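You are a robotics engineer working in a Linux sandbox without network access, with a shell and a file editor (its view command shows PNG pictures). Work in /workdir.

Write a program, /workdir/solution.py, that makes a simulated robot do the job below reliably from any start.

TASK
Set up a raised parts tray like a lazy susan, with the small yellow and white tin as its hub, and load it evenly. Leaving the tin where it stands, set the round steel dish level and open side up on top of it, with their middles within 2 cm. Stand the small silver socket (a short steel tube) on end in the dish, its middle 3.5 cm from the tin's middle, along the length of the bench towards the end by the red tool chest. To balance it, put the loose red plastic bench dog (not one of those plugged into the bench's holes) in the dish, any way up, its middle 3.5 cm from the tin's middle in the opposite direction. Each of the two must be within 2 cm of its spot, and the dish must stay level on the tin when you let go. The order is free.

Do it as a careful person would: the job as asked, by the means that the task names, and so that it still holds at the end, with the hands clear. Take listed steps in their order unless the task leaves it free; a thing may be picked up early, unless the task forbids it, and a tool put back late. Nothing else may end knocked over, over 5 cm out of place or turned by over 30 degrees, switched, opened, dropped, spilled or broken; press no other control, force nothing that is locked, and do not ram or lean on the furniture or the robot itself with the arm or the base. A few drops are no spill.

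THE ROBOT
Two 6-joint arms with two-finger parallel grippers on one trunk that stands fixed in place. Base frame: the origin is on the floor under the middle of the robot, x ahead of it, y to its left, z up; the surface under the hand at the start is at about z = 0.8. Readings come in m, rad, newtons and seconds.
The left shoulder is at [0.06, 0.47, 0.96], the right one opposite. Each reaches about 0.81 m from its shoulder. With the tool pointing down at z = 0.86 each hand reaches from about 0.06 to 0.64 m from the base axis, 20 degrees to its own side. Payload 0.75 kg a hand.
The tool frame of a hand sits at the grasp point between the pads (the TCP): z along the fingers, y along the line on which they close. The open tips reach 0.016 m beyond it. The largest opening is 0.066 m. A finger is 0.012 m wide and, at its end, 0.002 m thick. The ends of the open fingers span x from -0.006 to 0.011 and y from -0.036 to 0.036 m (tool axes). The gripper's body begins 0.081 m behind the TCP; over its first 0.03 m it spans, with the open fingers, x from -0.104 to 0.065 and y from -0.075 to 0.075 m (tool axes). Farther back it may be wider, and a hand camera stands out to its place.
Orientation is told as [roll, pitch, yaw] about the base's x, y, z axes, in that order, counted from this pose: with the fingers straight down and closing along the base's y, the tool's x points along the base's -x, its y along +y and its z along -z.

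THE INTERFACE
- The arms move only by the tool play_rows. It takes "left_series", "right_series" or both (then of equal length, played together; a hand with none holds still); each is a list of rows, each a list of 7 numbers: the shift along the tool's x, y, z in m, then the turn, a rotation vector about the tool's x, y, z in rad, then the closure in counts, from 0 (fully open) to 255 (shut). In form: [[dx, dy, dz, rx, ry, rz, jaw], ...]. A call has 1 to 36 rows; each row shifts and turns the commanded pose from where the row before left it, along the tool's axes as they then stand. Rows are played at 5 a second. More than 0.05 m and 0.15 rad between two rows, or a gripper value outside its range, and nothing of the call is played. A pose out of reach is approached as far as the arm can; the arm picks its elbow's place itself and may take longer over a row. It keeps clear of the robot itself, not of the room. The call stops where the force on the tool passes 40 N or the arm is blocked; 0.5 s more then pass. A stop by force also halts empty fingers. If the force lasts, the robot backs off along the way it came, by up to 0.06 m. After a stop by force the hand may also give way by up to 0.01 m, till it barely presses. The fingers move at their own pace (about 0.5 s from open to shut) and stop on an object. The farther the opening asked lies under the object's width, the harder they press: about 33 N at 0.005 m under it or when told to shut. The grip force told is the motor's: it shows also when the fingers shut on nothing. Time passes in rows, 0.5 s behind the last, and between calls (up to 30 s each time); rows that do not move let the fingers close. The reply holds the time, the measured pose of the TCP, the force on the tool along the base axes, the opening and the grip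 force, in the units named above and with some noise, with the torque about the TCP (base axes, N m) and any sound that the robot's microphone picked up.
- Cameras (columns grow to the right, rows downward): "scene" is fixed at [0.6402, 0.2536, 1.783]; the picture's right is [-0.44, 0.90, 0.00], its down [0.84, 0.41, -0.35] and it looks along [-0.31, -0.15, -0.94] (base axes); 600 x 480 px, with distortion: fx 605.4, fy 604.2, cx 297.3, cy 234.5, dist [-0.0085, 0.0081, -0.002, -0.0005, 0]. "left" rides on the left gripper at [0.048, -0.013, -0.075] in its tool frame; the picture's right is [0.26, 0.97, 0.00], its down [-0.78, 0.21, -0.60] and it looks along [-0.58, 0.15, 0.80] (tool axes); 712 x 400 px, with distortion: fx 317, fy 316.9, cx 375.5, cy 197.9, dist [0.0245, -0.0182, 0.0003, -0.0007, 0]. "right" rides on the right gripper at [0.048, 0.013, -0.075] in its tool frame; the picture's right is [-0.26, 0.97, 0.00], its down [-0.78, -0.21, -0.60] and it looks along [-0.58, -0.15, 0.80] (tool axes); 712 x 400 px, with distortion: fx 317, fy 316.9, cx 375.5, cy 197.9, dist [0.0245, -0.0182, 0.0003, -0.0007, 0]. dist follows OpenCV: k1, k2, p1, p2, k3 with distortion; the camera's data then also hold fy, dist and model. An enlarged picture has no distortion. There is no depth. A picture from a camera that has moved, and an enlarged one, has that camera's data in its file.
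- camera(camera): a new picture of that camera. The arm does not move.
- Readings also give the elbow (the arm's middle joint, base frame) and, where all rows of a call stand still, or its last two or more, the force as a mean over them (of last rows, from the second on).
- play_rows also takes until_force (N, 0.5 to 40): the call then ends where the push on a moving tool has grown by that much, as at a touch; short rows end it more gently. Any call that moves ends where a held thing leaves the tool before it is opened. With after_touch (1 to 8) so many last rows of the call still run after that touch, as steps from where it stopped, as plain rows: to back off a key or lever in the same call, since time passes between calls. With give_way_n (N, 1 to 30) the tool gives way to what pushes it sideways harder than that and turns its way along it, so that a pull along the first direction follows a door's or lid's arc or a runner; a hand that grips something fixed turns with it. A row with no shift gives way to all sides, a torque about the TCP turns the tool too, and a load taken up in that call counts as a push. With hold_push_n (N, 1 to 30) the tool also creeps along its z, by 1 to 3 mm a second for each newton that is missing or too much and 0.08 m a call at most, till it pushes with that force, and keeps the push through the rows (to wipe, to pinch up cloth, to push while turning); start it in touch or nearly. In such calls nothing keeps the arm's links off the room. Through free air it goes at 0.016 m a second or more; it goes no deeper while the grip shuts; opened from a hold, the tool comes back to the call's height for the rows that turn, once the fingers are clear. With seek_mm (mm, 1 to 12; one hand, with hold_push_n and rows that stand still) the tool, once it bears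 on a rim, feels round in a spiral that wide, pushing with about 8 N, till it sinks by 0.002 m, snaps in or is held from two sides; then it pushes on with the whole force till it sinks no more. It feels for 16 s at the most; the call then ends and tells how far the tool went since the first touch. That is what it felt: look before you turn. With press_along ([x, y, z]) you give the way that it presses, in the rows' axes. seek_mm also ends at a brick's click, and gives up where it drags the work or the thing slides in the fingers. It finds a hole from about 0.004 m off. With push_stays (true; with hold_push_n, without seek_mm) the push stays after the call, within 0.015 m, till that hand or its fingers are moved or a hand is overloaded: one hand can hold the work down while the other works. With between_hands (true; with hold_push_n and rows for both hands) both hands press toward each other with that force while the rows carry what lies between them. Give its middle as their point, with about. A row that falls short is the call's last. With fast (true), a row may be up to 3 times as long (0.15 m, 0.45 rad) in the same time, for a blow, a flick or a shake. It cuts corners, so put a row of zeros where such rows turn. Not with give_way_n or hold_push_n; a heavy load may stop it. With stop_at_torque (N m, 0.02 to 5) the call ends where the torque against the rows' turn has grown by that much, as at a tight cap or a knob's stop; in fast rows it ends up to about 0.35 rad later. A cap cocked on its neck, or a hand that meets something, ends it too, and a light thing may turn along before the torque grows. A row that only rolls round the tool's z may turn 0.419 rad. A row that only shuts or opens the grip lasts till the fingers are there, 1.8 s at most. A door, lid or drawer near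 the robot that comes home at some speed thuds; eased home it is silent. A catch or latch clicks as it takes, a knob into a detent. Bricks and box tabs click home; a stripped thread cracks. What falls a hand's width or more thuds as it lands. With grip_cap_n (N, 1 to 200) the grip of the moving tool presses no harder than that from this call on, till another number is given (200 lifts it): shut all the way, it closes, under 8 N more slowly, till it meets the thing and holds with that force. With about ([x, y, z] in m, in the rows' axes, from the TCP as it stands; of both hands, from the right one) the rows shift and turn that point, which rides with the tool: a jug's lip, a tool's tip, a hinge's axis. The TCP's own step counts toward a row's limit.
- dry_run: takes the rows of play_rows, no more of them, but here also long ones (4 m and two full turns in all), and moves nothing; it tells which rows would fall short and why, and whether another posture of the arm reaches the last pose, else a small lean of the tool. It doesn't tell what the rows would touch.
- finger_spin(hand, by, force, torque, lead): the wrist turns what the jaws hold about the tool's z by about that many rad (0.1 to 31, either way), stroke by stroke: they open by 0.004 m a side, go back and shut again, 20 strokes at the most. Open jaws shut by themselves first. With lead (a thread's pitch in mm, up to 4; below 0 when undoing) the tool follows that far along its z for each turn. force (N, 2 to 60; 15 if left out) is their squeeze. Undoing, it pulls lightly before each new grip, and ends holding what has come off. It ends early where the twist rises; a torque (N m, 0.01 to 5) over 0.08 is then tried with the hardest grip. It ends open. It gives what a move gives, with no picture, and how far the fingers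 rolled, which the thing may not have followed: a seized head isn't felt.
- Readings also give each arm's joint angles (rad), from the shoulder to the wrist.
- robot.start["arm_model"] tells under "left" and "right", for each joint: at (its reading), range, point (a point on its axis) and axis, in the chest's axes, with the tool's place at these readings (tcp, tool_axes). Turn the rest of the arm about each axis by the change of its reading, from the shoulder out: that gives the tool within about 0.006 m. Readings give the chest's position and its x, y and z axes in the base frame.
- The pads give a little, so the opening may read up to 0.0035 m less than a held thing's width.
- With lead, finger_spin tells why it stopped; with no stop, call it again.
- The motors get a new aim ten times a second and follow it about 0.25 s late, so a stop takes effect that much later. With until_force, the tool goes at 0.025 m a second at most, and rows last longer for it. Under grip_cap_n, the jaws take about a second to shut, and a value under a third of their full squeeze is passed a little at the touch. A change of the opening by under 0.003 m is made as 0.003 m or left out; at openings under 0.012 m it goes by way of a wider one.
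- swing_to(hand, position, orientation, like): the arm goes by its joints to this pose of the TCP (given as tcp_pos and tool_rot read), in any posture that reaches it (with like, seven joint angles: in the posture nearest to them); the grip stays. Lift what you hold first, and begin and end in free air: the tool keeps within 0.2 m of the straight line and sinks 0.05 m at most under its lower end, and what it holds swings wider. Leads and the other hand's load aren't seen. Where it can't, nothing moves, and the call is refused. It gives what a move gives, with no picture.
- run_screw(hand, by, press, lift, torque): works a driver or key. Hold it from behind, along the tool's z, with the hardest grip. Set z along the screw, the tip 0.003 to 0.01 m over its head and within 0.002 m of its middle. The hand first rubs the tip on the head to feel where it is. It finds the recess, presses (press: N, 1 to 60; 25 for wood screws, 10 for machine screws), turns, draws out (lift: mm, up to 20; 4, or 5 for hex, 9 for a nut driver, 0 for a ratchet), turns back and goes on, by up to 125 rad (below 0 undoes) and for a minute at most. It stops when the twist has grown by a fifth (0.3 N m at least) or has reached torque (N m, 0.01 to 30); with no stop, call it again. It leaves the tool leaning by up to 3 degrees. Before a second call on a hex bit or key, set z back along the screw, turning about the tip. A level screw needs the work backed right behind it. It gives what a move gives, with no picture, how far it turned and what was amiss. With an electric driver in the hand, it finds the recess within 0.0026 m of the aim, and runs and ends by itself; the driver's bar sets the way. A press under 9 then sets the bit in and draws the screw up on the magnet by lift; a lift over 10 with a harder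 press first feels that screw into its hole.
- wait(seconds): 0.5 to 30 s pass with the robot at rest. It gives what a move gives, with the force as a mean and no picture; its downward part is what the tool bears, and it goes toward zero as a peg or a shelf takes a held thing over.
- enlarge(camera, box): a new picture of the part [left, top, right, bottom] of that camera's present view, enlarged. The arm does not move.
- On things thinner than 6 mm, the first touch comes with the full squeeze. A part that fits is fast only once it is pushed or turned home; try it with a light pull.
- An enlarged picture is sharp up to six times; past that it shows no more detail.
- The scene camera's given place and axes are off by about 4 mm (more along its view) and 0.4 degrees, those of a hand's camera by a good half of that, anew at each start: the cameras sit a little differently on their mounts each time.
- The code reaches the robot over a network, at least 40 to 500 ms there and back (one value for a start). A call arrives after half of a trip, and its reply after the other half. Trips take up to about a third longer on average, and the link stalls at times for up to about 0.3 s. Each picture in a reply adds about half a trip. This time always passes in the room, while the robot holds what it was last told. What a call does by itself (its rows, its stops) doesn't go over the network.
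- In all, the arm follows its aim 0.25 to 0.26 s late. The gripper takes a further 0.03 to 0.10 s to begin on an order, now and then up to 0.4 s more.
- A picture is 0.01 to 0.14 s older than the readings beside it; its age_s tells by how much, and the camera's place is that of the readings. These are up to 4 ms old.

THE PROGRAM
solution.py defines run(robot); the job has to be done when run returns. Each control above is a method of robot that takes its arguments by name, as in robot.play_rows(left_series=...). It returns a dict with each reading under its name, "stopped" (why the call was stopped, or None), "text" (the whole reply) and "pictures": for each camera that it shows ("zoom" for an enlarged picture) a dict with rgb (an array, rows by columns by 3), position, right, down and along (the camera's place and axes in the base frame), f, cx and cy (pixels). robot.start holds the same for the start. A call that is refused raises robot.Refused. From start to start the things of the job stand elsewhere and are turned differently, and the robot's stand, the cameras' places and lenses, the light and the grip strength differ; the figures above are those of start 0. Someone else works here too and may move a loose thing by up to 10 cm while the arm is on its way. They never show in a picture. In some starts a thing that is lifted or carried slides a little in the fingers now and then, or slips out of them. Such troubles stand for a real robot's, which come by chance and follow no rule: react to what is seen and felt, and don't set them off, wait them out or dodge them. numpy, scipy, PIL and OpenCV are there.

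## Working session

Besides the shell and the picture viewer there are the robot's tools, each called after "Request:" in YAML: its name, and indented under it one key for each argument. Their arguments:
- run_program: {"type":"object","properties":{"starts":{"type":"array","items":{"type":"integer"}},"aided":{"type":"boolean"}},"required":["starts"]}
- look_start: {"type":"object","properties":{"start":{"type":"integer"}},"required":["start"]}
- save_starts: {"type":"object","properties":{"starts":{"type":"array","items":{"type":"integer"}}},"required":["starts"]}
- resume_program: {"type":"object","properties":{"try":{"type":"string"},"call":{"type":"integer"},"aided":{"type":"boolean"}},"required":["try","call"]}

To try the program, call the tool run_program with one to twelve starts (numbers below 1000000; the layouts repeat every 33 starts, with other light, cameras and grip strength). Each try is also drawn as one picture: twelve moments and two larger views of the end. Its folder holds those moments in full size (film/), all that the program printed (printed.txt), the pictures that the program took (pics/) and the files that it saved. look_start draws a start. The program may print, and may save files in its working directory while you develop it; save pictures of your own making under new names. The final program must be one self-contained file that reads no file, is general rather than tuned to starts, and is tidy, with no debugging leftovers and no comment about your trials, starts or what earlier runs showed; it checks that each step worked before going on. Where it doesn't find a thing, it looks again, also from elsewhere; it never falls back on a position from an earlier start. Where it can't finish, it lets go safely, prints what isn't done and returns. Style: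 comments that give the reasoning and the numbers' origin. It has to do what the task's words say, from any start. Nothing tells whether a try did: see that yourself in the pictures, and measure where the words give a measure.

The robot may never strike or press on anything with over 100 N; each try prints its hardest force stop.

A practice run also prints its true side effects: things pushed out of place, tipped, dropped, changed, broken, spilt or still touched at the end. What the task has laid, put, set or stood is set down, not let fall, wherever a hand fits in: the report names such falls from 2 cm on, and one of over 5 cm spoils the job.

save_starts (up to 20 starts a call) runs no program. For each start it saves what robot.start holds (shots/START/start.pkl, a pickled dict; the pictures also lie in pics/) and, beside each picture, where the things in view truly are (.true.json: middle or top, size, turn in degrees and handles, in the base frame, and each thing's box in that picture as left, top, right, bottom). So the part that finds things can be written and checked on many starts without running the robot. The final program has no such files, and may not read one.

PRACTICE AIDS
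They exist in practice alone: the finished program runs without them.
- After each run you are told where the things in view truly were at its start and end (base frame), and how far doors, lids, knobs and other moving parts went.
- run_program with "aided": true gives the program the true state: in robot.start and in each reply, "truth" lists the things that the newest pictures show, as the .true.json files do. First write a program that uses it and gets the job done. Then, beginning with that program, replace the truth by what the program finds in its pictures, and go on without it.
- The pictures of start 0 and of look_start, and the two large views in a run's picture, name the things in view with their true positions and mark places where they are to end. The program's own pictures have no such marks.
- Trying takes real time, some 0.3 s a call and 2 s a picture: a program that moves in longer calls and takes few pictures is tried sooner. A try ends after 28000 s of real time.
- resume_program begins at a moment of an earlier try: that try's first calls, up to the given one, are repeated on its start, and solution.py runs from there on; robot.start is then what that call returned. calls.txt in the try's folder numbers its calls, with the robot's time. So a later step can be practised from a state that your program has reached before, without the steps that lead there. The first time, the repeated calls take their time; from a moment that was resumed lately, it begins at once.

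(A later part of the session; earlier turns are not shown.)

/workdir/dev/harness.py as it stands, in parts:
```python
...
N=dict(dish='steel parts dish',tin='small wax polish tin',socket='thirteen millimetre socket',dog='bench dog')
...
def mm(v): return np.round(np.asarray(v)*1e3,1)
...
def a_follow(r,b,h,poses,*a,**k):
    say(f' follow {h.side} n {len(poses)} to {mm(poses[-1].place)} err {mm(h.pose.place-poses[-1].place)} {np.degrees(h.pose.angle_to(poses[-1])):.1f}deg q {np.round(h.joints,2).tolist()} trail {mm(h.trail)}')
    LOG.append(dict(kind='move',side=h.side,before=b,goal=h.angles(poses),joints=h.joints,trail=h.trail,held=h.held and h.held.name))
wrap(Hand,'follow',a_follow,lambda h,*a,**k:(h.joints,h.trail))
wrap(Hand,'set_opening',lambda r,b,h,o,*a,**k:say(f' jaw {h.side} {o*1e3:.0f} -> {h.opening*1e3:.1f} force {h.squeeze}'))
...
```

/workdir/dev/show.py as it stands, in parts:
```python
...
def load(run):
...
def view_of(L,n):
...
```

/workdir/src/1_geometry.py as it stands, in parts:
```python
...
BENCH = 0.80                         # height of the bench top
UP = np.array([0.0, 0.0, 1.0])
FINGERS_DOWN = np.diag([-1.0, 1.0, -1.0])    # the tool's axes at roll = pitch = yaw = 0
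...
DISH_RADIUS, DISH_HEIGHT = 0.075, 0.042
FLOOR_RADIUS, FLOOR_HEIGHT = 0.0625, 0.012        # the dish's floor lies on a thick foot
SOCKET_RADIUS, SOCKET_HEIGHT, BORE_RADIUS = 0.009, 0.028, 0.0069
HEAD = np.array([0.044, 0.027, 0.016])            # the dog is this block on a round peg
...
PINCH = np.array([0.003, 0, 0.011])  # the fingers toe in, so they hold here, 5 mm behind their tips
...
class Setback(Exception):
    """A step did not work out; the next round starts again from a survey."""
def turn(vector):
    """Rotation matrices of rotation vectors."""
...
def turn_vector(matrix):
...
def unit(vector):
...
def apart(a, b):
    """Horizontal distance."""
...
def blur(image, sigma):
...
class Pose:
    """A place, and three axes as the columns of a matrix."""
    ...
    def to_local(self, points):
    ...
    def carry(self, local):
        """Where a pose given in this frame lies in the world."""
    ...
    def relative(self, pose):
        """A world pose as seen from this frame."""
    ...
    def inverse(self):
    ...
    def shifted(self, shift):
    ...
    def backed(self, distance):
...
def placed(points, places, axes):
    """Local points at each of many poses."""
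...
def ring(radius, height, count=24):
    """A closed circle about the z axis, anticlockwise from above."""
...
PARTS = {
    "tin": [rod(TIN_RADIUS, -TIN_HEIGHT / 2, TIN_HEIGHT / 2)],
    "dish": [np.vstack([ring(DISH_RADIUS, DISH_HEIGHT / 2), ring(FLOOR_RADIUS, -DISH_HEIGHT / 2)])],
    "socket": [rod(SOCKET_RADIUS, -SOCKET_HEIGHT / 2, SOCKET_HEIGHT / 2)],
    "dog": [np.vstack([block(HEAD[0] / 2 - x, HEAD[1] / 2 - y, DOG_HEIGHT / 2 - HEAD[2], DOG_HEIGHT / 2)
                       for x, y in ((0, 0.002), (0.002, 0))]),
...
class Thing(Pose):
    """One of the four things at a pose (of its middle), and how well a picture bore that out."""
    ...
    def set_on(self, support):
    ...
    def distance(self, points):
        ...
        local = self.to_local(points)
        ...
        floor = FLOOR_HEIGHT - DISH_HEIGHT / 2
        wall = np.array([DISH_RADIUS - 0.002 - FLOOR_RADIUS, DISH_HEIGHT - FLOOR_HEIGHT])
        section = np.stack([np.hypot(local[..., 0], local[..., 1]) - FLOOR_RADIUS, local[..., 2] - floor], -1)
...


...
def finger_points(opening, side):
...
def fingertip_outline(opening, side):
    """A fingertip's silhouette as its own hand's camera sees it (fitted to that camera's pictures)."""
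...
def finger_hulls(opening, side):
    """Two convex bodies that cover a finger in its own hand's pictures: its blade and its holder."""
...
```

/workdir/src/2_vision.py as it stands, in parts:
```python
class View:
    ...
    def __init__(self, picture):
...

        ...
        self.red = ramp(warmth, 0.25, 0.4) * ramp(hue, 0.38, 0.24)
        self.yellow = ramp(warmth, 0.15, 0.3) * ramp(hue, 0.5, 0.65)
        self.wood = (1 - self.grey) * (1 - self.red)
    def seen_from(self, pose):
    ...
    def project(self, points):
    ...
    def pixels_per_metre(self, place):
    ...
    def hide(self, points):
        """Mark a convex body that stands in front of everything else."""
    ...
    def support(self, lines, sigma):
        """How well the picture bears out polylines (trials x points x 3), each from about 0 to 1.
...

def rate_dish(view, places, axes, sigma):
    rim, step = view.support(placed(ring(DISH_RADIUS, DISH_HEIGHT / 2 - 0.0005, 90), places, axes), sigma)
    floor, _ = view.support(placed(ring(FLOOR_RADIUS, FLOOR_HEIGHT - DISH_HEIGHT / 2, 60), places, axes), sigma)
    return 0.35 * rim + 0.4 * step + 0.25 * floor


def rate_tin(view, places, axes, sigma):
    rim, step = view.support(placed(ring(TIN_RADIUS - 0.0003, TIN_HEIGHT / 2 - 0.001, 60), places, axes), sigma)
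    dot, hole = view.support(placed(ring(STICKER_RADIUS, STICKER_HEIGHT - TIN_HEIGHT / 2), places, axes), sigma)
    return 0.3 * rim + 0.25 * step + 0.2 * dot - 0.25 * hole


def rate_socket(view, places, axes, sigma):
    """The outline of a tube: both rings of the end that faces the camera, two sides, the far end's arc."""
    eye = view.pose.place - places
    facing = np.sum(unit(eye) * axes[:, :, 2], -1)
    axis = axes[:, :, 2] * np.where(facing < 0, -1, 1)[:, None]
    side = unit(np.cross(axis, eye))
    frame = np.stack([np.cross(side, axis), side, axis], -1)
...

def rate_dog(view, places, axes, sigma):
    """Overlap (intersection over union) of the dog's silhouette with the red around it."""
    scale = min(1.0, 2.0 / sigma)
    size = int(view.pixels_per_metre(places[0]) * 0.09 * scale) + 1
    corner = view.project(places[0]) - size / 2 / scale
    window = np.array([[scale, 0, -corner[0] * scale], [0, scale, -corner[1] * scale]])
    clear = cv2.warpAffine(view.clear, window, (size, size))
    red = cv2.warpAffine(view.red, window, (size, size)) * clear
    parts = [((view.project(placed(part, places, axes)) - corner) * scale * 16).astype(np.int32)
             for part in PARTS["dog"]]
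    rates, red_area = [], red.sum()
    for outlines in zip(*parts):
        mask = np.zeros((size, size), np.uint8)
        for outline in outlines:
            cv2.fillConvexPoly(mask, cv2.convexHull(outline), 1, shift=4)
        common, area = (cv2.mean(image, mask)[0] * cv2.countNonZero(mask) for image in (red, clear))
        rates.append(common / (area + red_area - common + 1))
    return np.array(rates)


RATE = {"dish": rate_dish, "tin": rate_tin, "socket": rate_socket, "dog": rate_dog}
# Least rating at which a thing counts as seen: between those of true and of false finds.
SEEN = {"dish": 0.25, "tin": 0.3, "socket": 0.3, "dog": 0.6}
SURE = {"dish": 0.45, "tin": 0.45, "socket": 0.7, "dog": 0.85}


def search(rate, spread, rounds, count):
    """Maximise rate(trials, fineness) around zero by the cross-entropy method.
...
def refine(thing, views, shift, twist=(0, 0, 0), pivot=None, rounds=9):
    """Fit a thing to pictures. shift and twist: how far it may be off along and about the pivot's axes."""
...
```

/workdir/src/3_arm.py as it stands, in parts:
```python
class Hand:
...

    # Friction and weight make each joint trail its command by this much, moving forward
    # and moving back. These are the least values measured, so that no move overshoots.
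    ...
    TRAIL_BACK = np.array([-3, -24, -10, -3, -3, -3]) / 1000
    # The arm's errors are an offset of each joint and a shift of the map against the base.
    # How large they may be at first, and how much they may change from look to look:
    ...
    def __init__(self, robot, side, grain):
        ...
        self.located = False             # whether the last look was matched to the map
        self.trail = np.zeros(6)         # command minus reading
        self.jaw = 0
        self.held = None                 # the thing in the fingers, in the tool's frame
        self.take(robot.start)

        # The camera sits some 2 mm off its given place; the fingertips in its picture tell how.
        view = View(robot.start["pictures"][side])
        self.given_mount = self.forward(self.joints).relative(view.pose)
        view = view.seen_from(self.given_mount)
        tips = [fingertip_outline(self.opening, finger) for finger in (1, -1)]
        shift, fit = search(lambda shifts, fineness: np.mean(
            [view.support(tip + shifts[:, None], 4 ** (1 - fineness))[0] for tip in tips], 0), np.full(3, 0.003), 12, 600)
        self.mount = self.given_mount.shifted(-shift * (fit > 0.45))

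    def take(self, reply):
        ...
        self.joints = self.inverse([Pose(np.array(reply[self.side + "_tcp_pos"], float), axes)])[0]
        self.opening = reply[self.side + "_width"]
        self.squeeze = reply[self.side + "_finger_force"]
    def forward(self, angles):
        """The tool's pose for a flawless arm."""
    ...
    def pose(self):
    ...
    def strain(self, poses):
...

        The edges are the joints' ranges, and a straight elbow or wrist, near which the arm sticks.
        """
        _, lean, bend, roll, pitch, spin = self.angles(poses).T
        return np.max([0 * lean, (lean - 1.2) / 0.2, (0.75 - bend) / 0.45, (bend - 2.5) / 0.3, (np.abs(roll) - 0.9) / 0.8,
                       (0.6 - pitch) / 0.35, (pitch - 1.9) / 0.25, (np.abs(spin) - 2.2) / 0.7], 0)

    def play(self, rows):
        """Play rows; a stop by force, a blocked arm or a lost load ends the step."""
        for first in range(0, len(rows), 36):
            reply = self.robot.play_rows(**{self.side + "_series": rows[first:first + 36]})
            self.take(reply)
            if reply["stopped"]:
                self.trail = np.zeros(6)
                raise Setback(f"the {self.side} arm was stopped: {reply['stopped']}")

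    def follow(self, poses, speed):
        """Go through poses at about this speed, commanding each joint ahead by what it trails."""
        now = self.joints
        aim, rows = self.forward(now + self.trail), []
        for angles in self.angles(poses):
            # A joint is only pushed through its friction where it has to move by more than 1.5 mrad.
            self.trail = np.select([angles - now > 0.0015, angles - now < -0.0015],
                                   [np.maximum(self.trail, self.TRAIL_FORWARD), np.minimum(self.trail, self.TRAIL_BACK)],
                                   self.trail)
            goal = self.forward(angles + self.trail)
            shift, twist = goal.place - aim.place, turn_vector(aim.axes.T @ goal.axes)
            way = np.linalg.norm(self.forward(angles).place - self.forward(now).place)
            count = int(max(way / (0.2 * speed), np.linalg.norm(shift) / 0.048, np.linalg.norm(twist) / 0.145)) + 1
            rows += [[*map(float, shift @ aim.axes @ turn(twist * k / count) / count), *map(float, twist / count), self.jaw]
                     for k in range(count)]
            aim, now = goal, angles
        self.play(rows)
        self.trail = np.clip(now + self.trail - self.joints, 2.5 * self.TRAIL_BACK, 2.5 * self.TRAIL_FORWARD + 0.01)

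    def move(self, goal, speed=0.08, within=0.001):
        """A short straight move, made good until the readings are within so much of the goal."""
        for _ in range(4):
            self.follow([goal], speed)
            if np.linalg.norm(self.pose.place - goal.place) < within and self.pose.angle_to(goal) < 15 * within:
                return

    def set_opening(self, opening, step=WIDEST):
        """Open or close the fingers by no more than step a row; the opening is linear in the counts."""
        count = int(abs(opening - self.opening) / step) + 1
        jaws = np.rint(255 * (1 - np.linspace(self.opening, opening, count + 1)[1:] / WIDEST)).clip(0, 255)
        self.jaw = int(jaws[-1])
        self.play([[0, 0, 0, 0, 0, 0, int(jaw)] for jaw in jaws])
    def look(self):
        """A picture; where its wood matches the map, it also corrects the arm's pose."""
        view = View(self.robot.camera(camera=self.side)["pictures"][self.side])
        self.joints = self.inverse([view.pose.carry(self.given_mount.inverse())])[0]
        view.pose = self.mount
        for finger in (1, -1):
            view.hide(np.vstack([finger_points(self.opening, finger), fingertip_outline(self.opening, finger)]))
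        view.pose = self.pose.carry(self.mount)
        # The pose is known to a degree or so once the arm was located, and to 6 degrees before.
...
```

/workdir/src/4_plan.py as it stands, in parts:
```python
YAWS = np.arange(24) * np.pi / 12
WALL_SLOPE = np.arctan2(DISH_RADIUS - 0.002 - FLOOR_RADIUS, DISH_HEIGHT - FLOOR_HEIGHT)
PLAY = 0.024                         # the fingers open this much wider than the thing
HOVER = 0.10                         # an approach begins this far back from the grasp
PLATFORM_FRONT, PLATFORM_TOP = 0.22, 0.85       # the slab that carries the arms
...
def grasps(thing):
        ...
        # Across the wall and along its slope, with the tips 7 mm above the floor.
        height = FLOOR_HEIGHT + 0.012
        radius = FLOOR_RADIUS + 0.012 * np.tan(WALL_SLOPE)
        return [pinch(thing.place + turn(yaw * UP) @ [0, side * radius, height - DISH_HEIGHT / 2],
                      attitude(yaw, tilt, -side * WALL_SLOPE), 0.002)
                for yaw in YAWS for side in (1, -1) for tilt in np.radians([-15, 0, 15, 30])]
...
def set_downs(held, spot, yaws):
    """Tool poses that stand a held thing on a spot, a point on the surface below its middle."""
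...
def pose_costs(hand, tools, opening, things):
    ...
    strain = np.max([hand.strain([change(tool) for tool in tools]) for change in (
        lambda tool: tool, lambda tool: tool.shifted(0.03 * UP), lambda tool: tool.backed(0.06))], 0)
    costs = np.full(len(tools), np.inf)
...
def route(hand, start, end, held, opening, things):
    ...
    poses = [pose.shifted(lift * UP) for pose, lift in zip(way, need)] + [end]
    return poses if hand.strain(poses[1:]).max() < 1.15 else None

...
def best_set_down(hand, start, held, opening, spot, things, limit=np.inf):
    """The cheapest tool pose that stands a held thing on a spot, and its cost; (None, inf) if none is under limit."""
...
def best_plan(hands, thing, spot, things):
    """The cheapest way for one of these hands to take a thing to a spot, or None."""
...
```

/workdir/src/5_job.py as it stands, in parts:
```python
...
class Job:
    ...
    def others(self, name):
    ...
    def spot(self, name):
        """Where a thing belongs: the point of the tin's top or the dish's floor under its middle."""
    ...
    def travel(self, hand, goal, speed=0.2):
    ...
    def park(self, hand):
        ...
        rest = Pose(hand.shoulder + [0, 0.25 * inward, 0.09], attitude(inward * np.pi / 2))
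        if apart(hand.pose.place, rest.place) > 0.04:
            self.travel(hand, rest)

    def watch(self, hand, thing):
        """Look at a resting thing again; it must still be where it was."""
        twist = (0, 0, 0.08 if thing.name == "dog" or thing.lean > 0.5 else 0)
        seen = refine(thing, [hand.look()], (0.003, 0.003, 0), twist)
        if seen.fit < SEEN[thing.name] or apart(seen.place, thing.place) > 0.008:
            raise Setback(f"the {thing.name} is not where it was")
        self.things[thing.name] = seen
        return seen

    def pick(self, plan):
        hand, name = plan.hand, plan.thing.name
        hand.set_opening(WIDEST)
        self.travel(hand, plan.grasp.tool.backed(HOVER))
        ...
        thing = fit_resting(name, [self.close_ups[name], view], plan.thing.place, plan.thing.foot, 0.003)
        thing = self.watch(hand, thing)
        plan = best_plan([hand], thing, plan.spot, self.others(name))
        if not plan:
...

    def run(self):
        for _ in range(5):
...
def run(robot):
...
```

View /workdir/view/a.png

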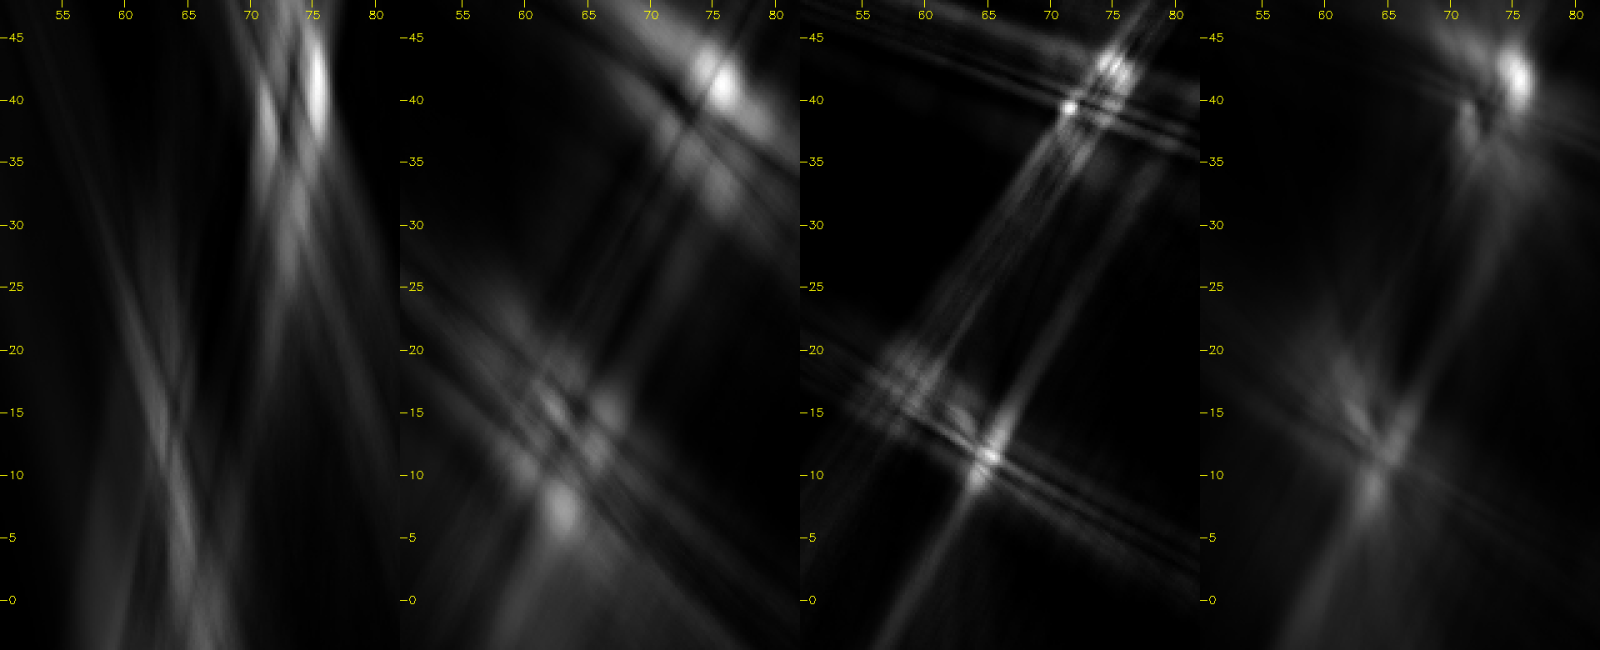

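View /workdir/view/b.png

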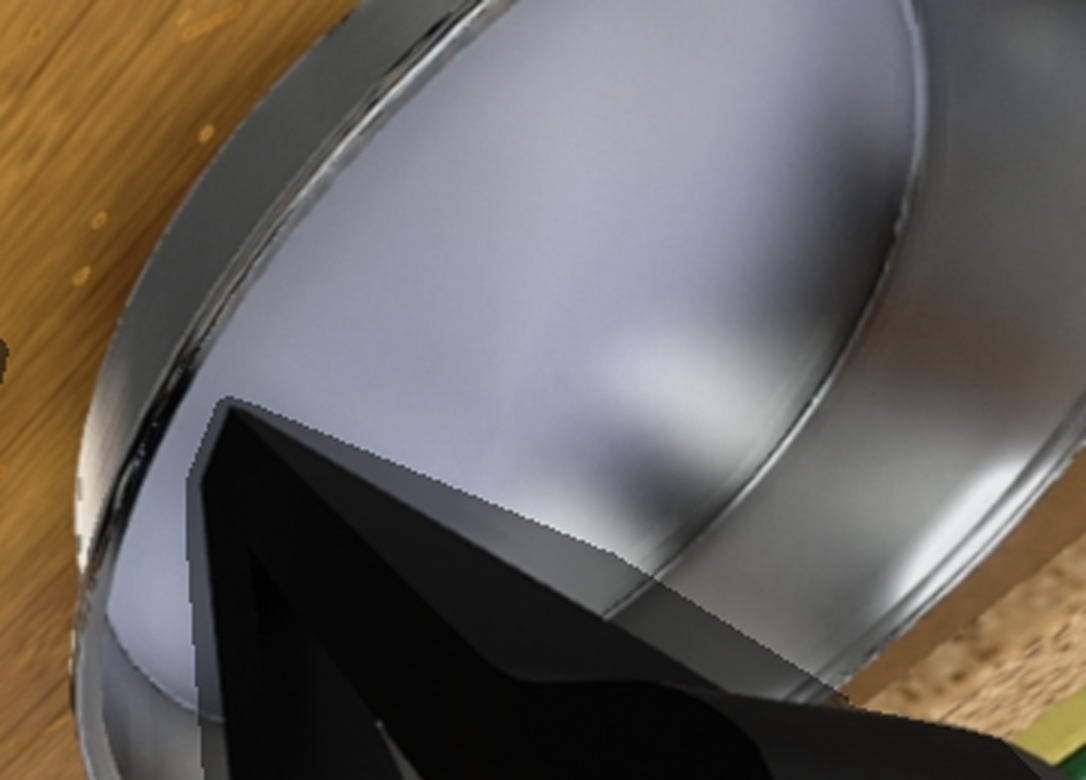

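```bash
cd /workdir && python - <<'EOF'
def sub(p,a,b):
    s=open(p).read(); assert s.count(a)==1,(p,a,s.count(a)); open(p,'w').write(s.replace(a,b))
def between(p,a,b,new):
    s=open(p).read(); i=s.index(a); j=s.index(b,i) if b else len(s); open(p,'w').write(s[:i]+new+s[j:])
g='src/1_geometry.py'
sub(g,'''FLOOR_RADIUS, FLOOR_HEIGHT = 0.0625, 0.012        # the dish's floor lies on a thick foot
''','''FLOOR_RADIUS, FLOOR_HEIGHT = 0.063, 0.014         # the dish's floor lies on a thick foot
BEAD, SHEET = 0.0018, 0.002                       # the radius of its rolled rim; its wall's thickness
WALL_SLOPE = np.arctan2(DISH_RADIUS - BEAD - FLOOR_RADIUS, DISH_HEIGHT - FLOOR_HEIGHT)
''')
sub(g,'wall = np.array([DISH_RADIUS - 0.002 - FLOOR_RADIUS,','wall = np.array([DISH_RADIUS - BEAD - FLOOR_RADIUS,')
v='src/2_vision.py'
between(v,'def rate_dish(','def rate_tin(','''def rate_dish(view, places, axes, sigma):
    """Three rings: both edges of the rolled rim, and the wall's lower edge, seen from inside or outside."""
    spokes = ring(1, 0, 90)
    eye = np.einsum("nij,ni->nj", axes, view.pose.place - places)
    # All in the dish's section, as (radius, height over its middle).
    bead = np.array([DISH_RADIUS - BEAD, DISH_HEIGHT / 2 - BEAD])
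    sight = unit(np.stack(np.broadcast_arrays(eye @ spokes.T, eye[:, 2:]), -1) - bead)
    outside = (sight @ [np.cos(WALL_SLOPE), -np.sin(WALL_SLOPE)] > 0)[..., None]
    across = BEAD * sight[..., ::-1] * [1, -1]
    corner = np.array([FLOOR_RADIUS, FLOOR_HEIGHT - DISH_HEIGHT / 2])
    (outline, step), (inner, _), (middle, _) = (
        view.support(placed(section[..., :1] * spokes + section[..., 1:] * UP, places, axes), sigma)
        for section in (np.where(outside, corner + [SHEET, -SHEET], bead + across), bead - across,
                        np.where(outside, bead + across, corner)))
    return 0.3 * outline + 0.3 * step + 0.15 * inner + 0.25 * middle


''')
between(v,'def rate_dog(','RATE = {','''def rate_dog(view, places, axes, sigma):
    """The silhouette's overlap with red (intersection over union), and the drop in redness along its edge.

    The edge tells the dog from its own mirror image in the dish, which is red too, but blurred.
    """
    scale = min(1.0, 2.0 / sigma)
    size = int(view.pixels_per_metre(places[0]) * 0.09 * scale) + 1
    corner = view.project(places[0]) - size / 2 / scale
    window = np.array([[scale, 0, -corner[0] * scale], [0, scale, -corner[1] * scale]])
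    clear, red, redness = (cv2.warpAffine(image, window, (size, size)) for image in (view.clear, view.red, view.redness))
    # Summed over an area, a field's divergence is its flow through that area's edge.
    slope = np.array(np.gradient(blur(redness, 1.2)))
    flow = -slope * clear / (np.hypot(*slope) + 0.02)
    maps = cv2.merge([red * clear, clear, np.gradient(flow[0], axis=0) + np.gradient(flow[1], axis=1)])
    parts = [((view.project(placed(part, places, axes)) - corner) * scale * 16).astype(np.int32)
             for part in PARTS["dog"]]
    rates, red_area = [], maps[..., 0].sum()
    for outlines in zip(*parts):
        mask = np.zeros((size, size), np.uint8)
        for outline in outlines:
            cv2.fillConvexPoly(mask, cv2.convexHull(outline), 1, shift=4)
        common, area, edge = np.array(cv2.mean(maps, mask)[:3]) * cv2.countNonZero(mask)
        rates.append(0.6 * common / (area + red_area - common + 1) + 0.6 * edge / (4 * np.sqrt(area + 1)))
    return np.array(rates)


''')
sub(v,'''        self.yellow = ramp''','''        self.redness = (r - g) / (r + g + 12)
        self.yellow = ramp''')
p='src/4_plan.py'
sub(p,'''WALL_SLOPE = np.arctan2(DISH_RADIUS - 0.002 - FLOOR_RADIUS, DISH_HEIGHT - FLOOR_HEIGHT)
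''','')
sub(p,'HOVER = 0.10 ','HOVER = 0.09 ')
sub(p,'tool.backed(0.06))], 0)','tool.backed(HOVER))], 0)')
sub(p,'.max() < 1.15 else None','.max() < 1.1 else None')
sub(p,'''        height = FLOOR_HEIGHT + 0.012
        radius = FLOOR_RADIUS + 0.012 * np.tan(WALL_SLOPE)''','''        height = FLOOR_HEIGHT + 0.012
        radius = FLOOR_RADIUS + SHEET / 2 + 0.012 * np.tan(WALL_SLOPE)''')
sub(p,'-side * WALL_SLOPE), 0.002)','-side * WALL_SLOPE), SHEET)')
a='src/3_arm.py'
between(a,'    # Friction and weight make each','    # The arm\'s errors are','')
sub(a,'''        self.trail = np.zeros(6)         # command minus reading
''','''        self.sag = np.zeros(6)           # what the joints trail beyond the usual, as under a load
''')
sub(a,'''        self.take(robot.start)

''','''        self.take(robot.start)
        self.aim = self.forward(self.joints)         # the commanded pose

''')
sub(a,'''        self.given_mount = self.forward(self.joints).relative(view.pose)
        view = view.seen_from(self.given_mount)
''','''        view.pose = self.forward(self.joints).relative(view.pose)
''')
sub(a,'self.mount = self.given_mount.shifted(','self.mount = view.pose.shifted(')
sub(a,'''        self.joints = self.inverse([view.pose.carry(self.given_mount.inverse())])[0]
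''','')
sub(a,'''            view.hide(np.vstack([finger_points(self.opening, finger), fingertip_outline(self.opening, finger)]))
''','''            for hull in finger_hulls(self.opening, finger):
                view.hide(hull)
''')
sub(a,'''        self.opening = reply''','''        self.motors = reply[self.side + "_joint angles"]
        self.opening = reply''')
sub(a,'''        The edges are the joints' ranges, and a straight elbow or wrist, near which the arm sticks.
''','''        The edges are the joints' ranges; a straight wrist, near which the arm sticks; and an elbow
        bent by under 0.45 rad, where its friction alone reads as the 40 N that stop a move.
''')
sub(a,'(0.75 - bend) / 0.45','(0.9 - bend) / 0.45')
between(a,'    def play(self, rows):','    def set_opening(','''    def play(self, rows):
        """Play rows; a stop by force, a blocked arm or a lost load ends the step."""
        for first in range(0, len(rows), 36):
            reply = self.robot.play_rows(**{self.side + "_series": rows[first:first + 36]})
            self.take(reply)
            if reply["stopped"]:
                self.aim = self.forward(self.joints)
                raise Setback(f"the {self.side} arm was stopped: {reply['stopped']}")

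    def swing(self, goal):
        """Go to a pose in free air. Unlike rows, this sets the commanded pose outright."""
        self.aim, self.sag = self.forward(self.angles([goal])[0]), np.zeros(6)
        self.take(self.robot.swing_to(
            hand=self.side, position=self.aim.place.tolist(), like=list(self.motors),
            orientation=Rotation.from_matrix(self.aim.axes @ FINGERS_DOWN).as_euler("xyz").tolist()))

    def dead_band(self, angles):
        """The middle and half width of the range of command minus reading in which each joint stays put.

        Measured by moving each joint to and fro; the shoulder's weight and friction grow with the reach.
        """
        reach = self.upper * np.sin(angles[1]) + self.fore * np.sin(angles[1] + angles[2])
        return (np.array([0, 6 - 65 * reach, -8, 0, 0, 0]) / 1000 + self.sag,
                np.array([2.5, 4 + 37 * reach, 10, 4, 6, 3]) / 1000)

    def rows_to(self, angles, seconds=0.0):
        """Rows that take the command to these angles, each within the limits of 0.05 m and 0.15 rad."""
        goal = self.forward(angles)
        shift, twist = self.aim.to_local(goal.place), turn_vector(self.aim.axes.T @ goal.axes)
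        count = int(max(5 * seconds, np.linalg.norm(shift) / 0.048, np.linalg.norm(twist) / 0.145)) + 1
        self.aim = goal
        return [[*(shift @ turn(twist * k / count) / count).tolist(), *(twist / count).tolist(), self.jaw]
                for k in range(count)]

    def follow(self, poses, speed, learn=0.6):
        """Go through poses at about this speed, with each joint's command ahead by its dead band."""
        now, rows = self.joints, []
        lead = self.inverse([self.aim])[0] - now
        for angles in self.angles(poses):
            middle, half = self.dead_band(angles)
            way = np.sign(angles - now) * (np.abs(angles - now) > 0.002)      # the encoders' step is 1.5 mrad
            lead = np.where(way, middle + way * half, np.clip(lead, middle - half, middle + half))
            rows = rows or self.rows_to(now + lead)          # take up the slack first, so that all joints start together
            before, now = now, np.where(way, angles, now)
            rows += self.rows_to(now + lead, np.linalg.norm(self.forward(now).place - self.forward(before).place) / speed)
        self.play(rows)
        self.sag = np.clip(self.sag + learn * np.abs(way) * (now - self.joints), -0.03, 0.03)

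    def move(self, goal, speed):
        """A short straight move, made good until it is within 2 mm; each move scatters by about 1 mm."""
        for _ in range(3):
            self.follow([goal], speed)
            if np.linalg.norm(self.pose.place - goal.place) < 0.002:
                return

''')
j='src/5_job.py'
between(j,'        if apart(hand.pose.place, rest.place)','    def pick(','''        if apart(hand.pose.place, rest.place) > 0.04:
            if hand.pose.place[2] < BENCH + 0.19 or self.things:
                self.travel(hand, rest)
            hand.swing(rest)

    def confirm(self, thing, view):
        """Fit a resting thing to a new picture; it must still be where it was."""
        twist = (0, 0, 0.08 if thing.name == "dog" or thing.lean > 0.5 else 0)
        seen = refine(thing, [view], (0.003, 0.003, 0), twist)
        if seen.fit < SEEN[thing.name] or apart(seen.place, thing.place) > 0.01:
            raise Setback(f"the {thing.name} is not where it was")
        self.things[thing.name] = seen
        return seen

''')
between(j,'        thing = self.watch(hand, thing)\n        plan = best_plan','    def run(self):','''        thing = self.confirm(thing, view)
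        plan = best_plan([hand], thing, plan.spot, self.others(name))
        if not plan:
            raise Setback(f"the {hand.side} hand cannot take the {name}")
        grip = thing.relative(plan.grasp.tool)
        hand.set_opening(plan.grasp.opening)
        self.travel(hand, plan.grasp.tool.backed(0.06), 0.1)
        for distance in (0.03, 0):
            thing = self.confirm(thing, hand.look())
            hand.move(thing.carry(grip).backed(distance), 0.05)
        thing = self.confirm(thing, hand.look())
        if np.linalg.norm(hand.pose.place - thing.carry(grip).place) > 0.003:
            hand.move(thing.carry(grip), 0.03)

        # Closing slowly, the first finger to touch slides the thing to the middle and does not tip it.
        hand.set_opening(plan.grasp.width, 0.004)
        hand.set_opening(0)
        if abs(hand.opening - plan.grasp.width) > 0.006:
            raise Setback(f"the fingers have not closed on the {name}")
        thing = self.confirm(thing, hand.look())
        hand.held = hand.pose.relative(thing)
        hand.follow([hand.pose.shifted(0.02 * UP)], 0.05)
        self.check_hold(hand)
        return plan

    def check_hold(self, hand):
        """See whether the held thing has slid or turned between the fingers, and if so, how."""
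        view = hand.look()
        thing, pinch = hand.pose.carry(hand.held), hand.pose.carry(Pose(PINCH))
        droop = 0.06 if thing.name == "dish" else 0.02
        still = refine(thing, [view], (0.0004, 0.0004, 0.0004), (0.006, 0.006, 0.006), pinch, 5)
        slid = refine(thing, [view], (0.003, 0.0005, 0.004), (droop, 0.12, 0.01), pinch, 14)
        if max(still.fit, slid.fit) < SEEN[thing.name]:
            raise Setback(f"the {thing.name} is not in the fingers as it was")
        if slid.fit > 1.2 * still.fit:
            hand.held = hand.pose.relative(slid)
        return view

    def set_down(self, hand, spot, opening):
        name = hand.held.name
        tool, _ = best_set_down(hand, hand.pose, hand.held, opening, spot, self.others(name))
        if not tool:
            raise Setback(f"the {hand.side} hand cannot set the {name} down")
        self.travel(hand, tool.shifted(0.025 * UP), 0.12)
        for height in (0.014, 0.005):
            self.check_hold(hand)
            tool = min(set_downs(hand.held, spot, YAWS), key=tool.angle_to)
            hand.move(tool.shifted(height * UP), 0.03)
        for depth in (0.001, -0.002, -0.005, -0.008):
            hand.follow([tool.shifted(depth * UP)], 0.02, learn=0)
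            if hand.pose.place[2] > tool.place[2] + depth + 0.003:
                break
        self.check_hold(hand)
        self.things[name] = hand.pose.carry(hand.held).set_on(spot[2])
        hand.held = None
        hand.set_opening(opening, 0.004)
        hand.follow([hand.pose.backed(distance) for distance in (0.01, 0.03, 0.06)], 0.06)

''')
h='dev/harness.py'
sub(h,"trail {mm(h.trail)}')","sag {mm(h.sag).round().astype(int).tolist()}')")
sub(h,"joints=h.joints,trail=h.trail,held","joints=h.joints,aim=h.inverse([h.aim])[0],sag=h.sag,held")
sub(h,"(h.joints,h.trail))","(h.joints,h.inverse([h.aim])[0]))")
EOF
python dev/build.py stub && cd dev && cat > t_hold.py <<'EOF'
from show import *
np.set_printoptions(precision=1,suppress=True,linewidth=200)
L=load('007_start2'); N=dict(dish='steel parts dish',socket='thirteen millimetre socket',dog='bench dog')
def fit_of(n): f=[f for f in L if f['kind']=='fit' and f['n']==n][-1]; return Thing(f['place'],f['axes'],f['name'])
for n in (7,12,14,15,16,17,22,11,38,42,43):
    v,e,k=view_of(L,n); th=fit_of(n); s=refine(th,[v],(.003,.003,0),(0,0,.08*(th.name=='dog'))); print(n,th.name,round(s.fit,2),(s.place-e['truth'][N[th.name]]['centre'])*1e3)
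for n0,ns in((17,(18,19,20,21)),(30,(31,32,33,34)),(43,(44,45,46))):
    v,e,k=view_of(L,n0); th=fit_of(n0); held=Pose(*k['pose']).relative(refine(th,[v],(.003,.003,0),(0,0,.08*(th.name=='dog'))))
    for n in ns:
        v,e,k=view_of(L,n); P=Pose(*k['pose']); thing,pinch=P.carry(held),P.carry(Pose(PINCH)); droop=.06 if th.name=='dish' else .02
        still = refine(thing, [v], (0.0004, 0.0004, 0.0004), (0.006, 0.006, 0.006), pinch, 5)
        slid = refine(thing, [v], (0.003, 0.0005, 0.004), (droop, 0.12, 0.01), pinch, 14)
        t=e['truth'][N[th.name]]
        print(n,th.name,f'still {still.fit:.2f} slid {slid.fit:.2f}','moved',(P.relative(slid).place-held.place)*1e3,np.degrees(turn_vector(P.relative(slid).axes@held.axes.T)),'d',(thing.place-t['centre'])*1e3,(slid.place-t['centre'])*1e3,f'lean {np.degrees(thing.lean):.1f} {np.degrees(slid.lean):.1f} true',t['tilt'])
EOF
python t_hold.py
```

```text
7 dish 0.6 [-18.3  -2.8   0. ]
12 dish 0.54 [-17.9  -3.2   0. ]
14 dish 0.49 [-18.  -3.   0.]
15 dish 0.44 [-18.   -3.1   0. ]
16 dish 0.39 [-18.3  -3.3   0. ]
17 dish 0.28 [-11.3  -1.9  -1. ]
22 dish 0.53 [-16.7  -4.3   0. ]
11 dog 0.96 [-17.2  -3.5   0.5]
38 dog 0.99 [-17.5  -3.7   0.5]
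42 dog 0.99 [-17.8  -3.6   0.5]
43 dog 0.89 [-18.   -5.5  -0.5]
18 dish still 0.28 slid 0.28 moved [-0.3 -0.1  1. ] [ 1.5 -0.4  0.3] d [-10.7  -1.7   0.4] [-10.4  -1.9  -0.6] lean 0.7 2.2 true 1
19 dish still 0.25 slid 0.28 moved [ 0.1 -2.9 -6.2] [ 5.2 -2.1  1.8] d [-12.3  -5.9   0.4] [-16.9  -5.8   5.5] lean 3.1 8.3 true 4
20 dish still 0.26 slid 0.30 moved [ 1.6 -1.7 -3.8] [ 4.5 -2.2 -0.6] d [-11.9  -5.8  -0.3] [-14.5  -4.2   3. ] lean 5.8 10.5 true 7
21 dish still 0.26 slid 0.31 moved [ -1.4  -6.  -11.4] [ 7.   1.6 -3.9] d [-12.9  -5.   -0.3] [-21.3  -6.4   9.4] lean 6.1 13.1 true 7
31 socket still 0.80 slid 0.81 moved [-0.5 -0.2  1. ] [-0.2  0.2  0.4] d [-17.3  -4.3  -1. ] [-17.1  -4.6  -2.1] lean 0.3 0.4 true 0
32 socket still 0.60 slid 0.62 moved [-7.8  0.9  3.5] [ -6.2 -18.4   1.5] d [-18.7  -3.8   1. ] [-17.7 -10.4  -4.4] lean 0.7 18.8 true 1
33 socket still 0.51 slid 0.59 moved [-10.    0.5   8.4] [ -2.4 -13.2  -1. ] d [-18.5  -3.6   0.2] [-17.8 -10.9 -10.7] lean 1.3 12.3 true 1
34 socket still 0.62 slid 0.60 moved [-12.1  -1.6  10.8] [ -3.6 -15.2  -1.4] d [-18.3  -3.5  -2.2] [-21.1 -11.7 -16. ] lean 7.1 12.0 true 4
44 dog still 0.90 slid 0.91 moved [-1.2 -0.5  1.9] [ 0.  -3.3  0.1] d [-17.8  -5.4  -1.1] [-17.2  -6.9  -2.7] lean 0.1 3.3 true 3
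45 dog still 0.75 slid 0.75 moved [ 0.4  0.4 -0.5] [-0.4 -1.1  0.6] d [-18.   -4.4   0.5] [-18.6  -4.3   0.8] lean 2.9 2.9 true 1
46 dog still 0.69 slid 0.70 moved [ 1.1  0.7 -2.2] [-0.3  0.3 -0.4] d [-17.   -3.8  -1.6] [-18.3  -3.6   0.6] lean 8.8 9.1 true 11
```

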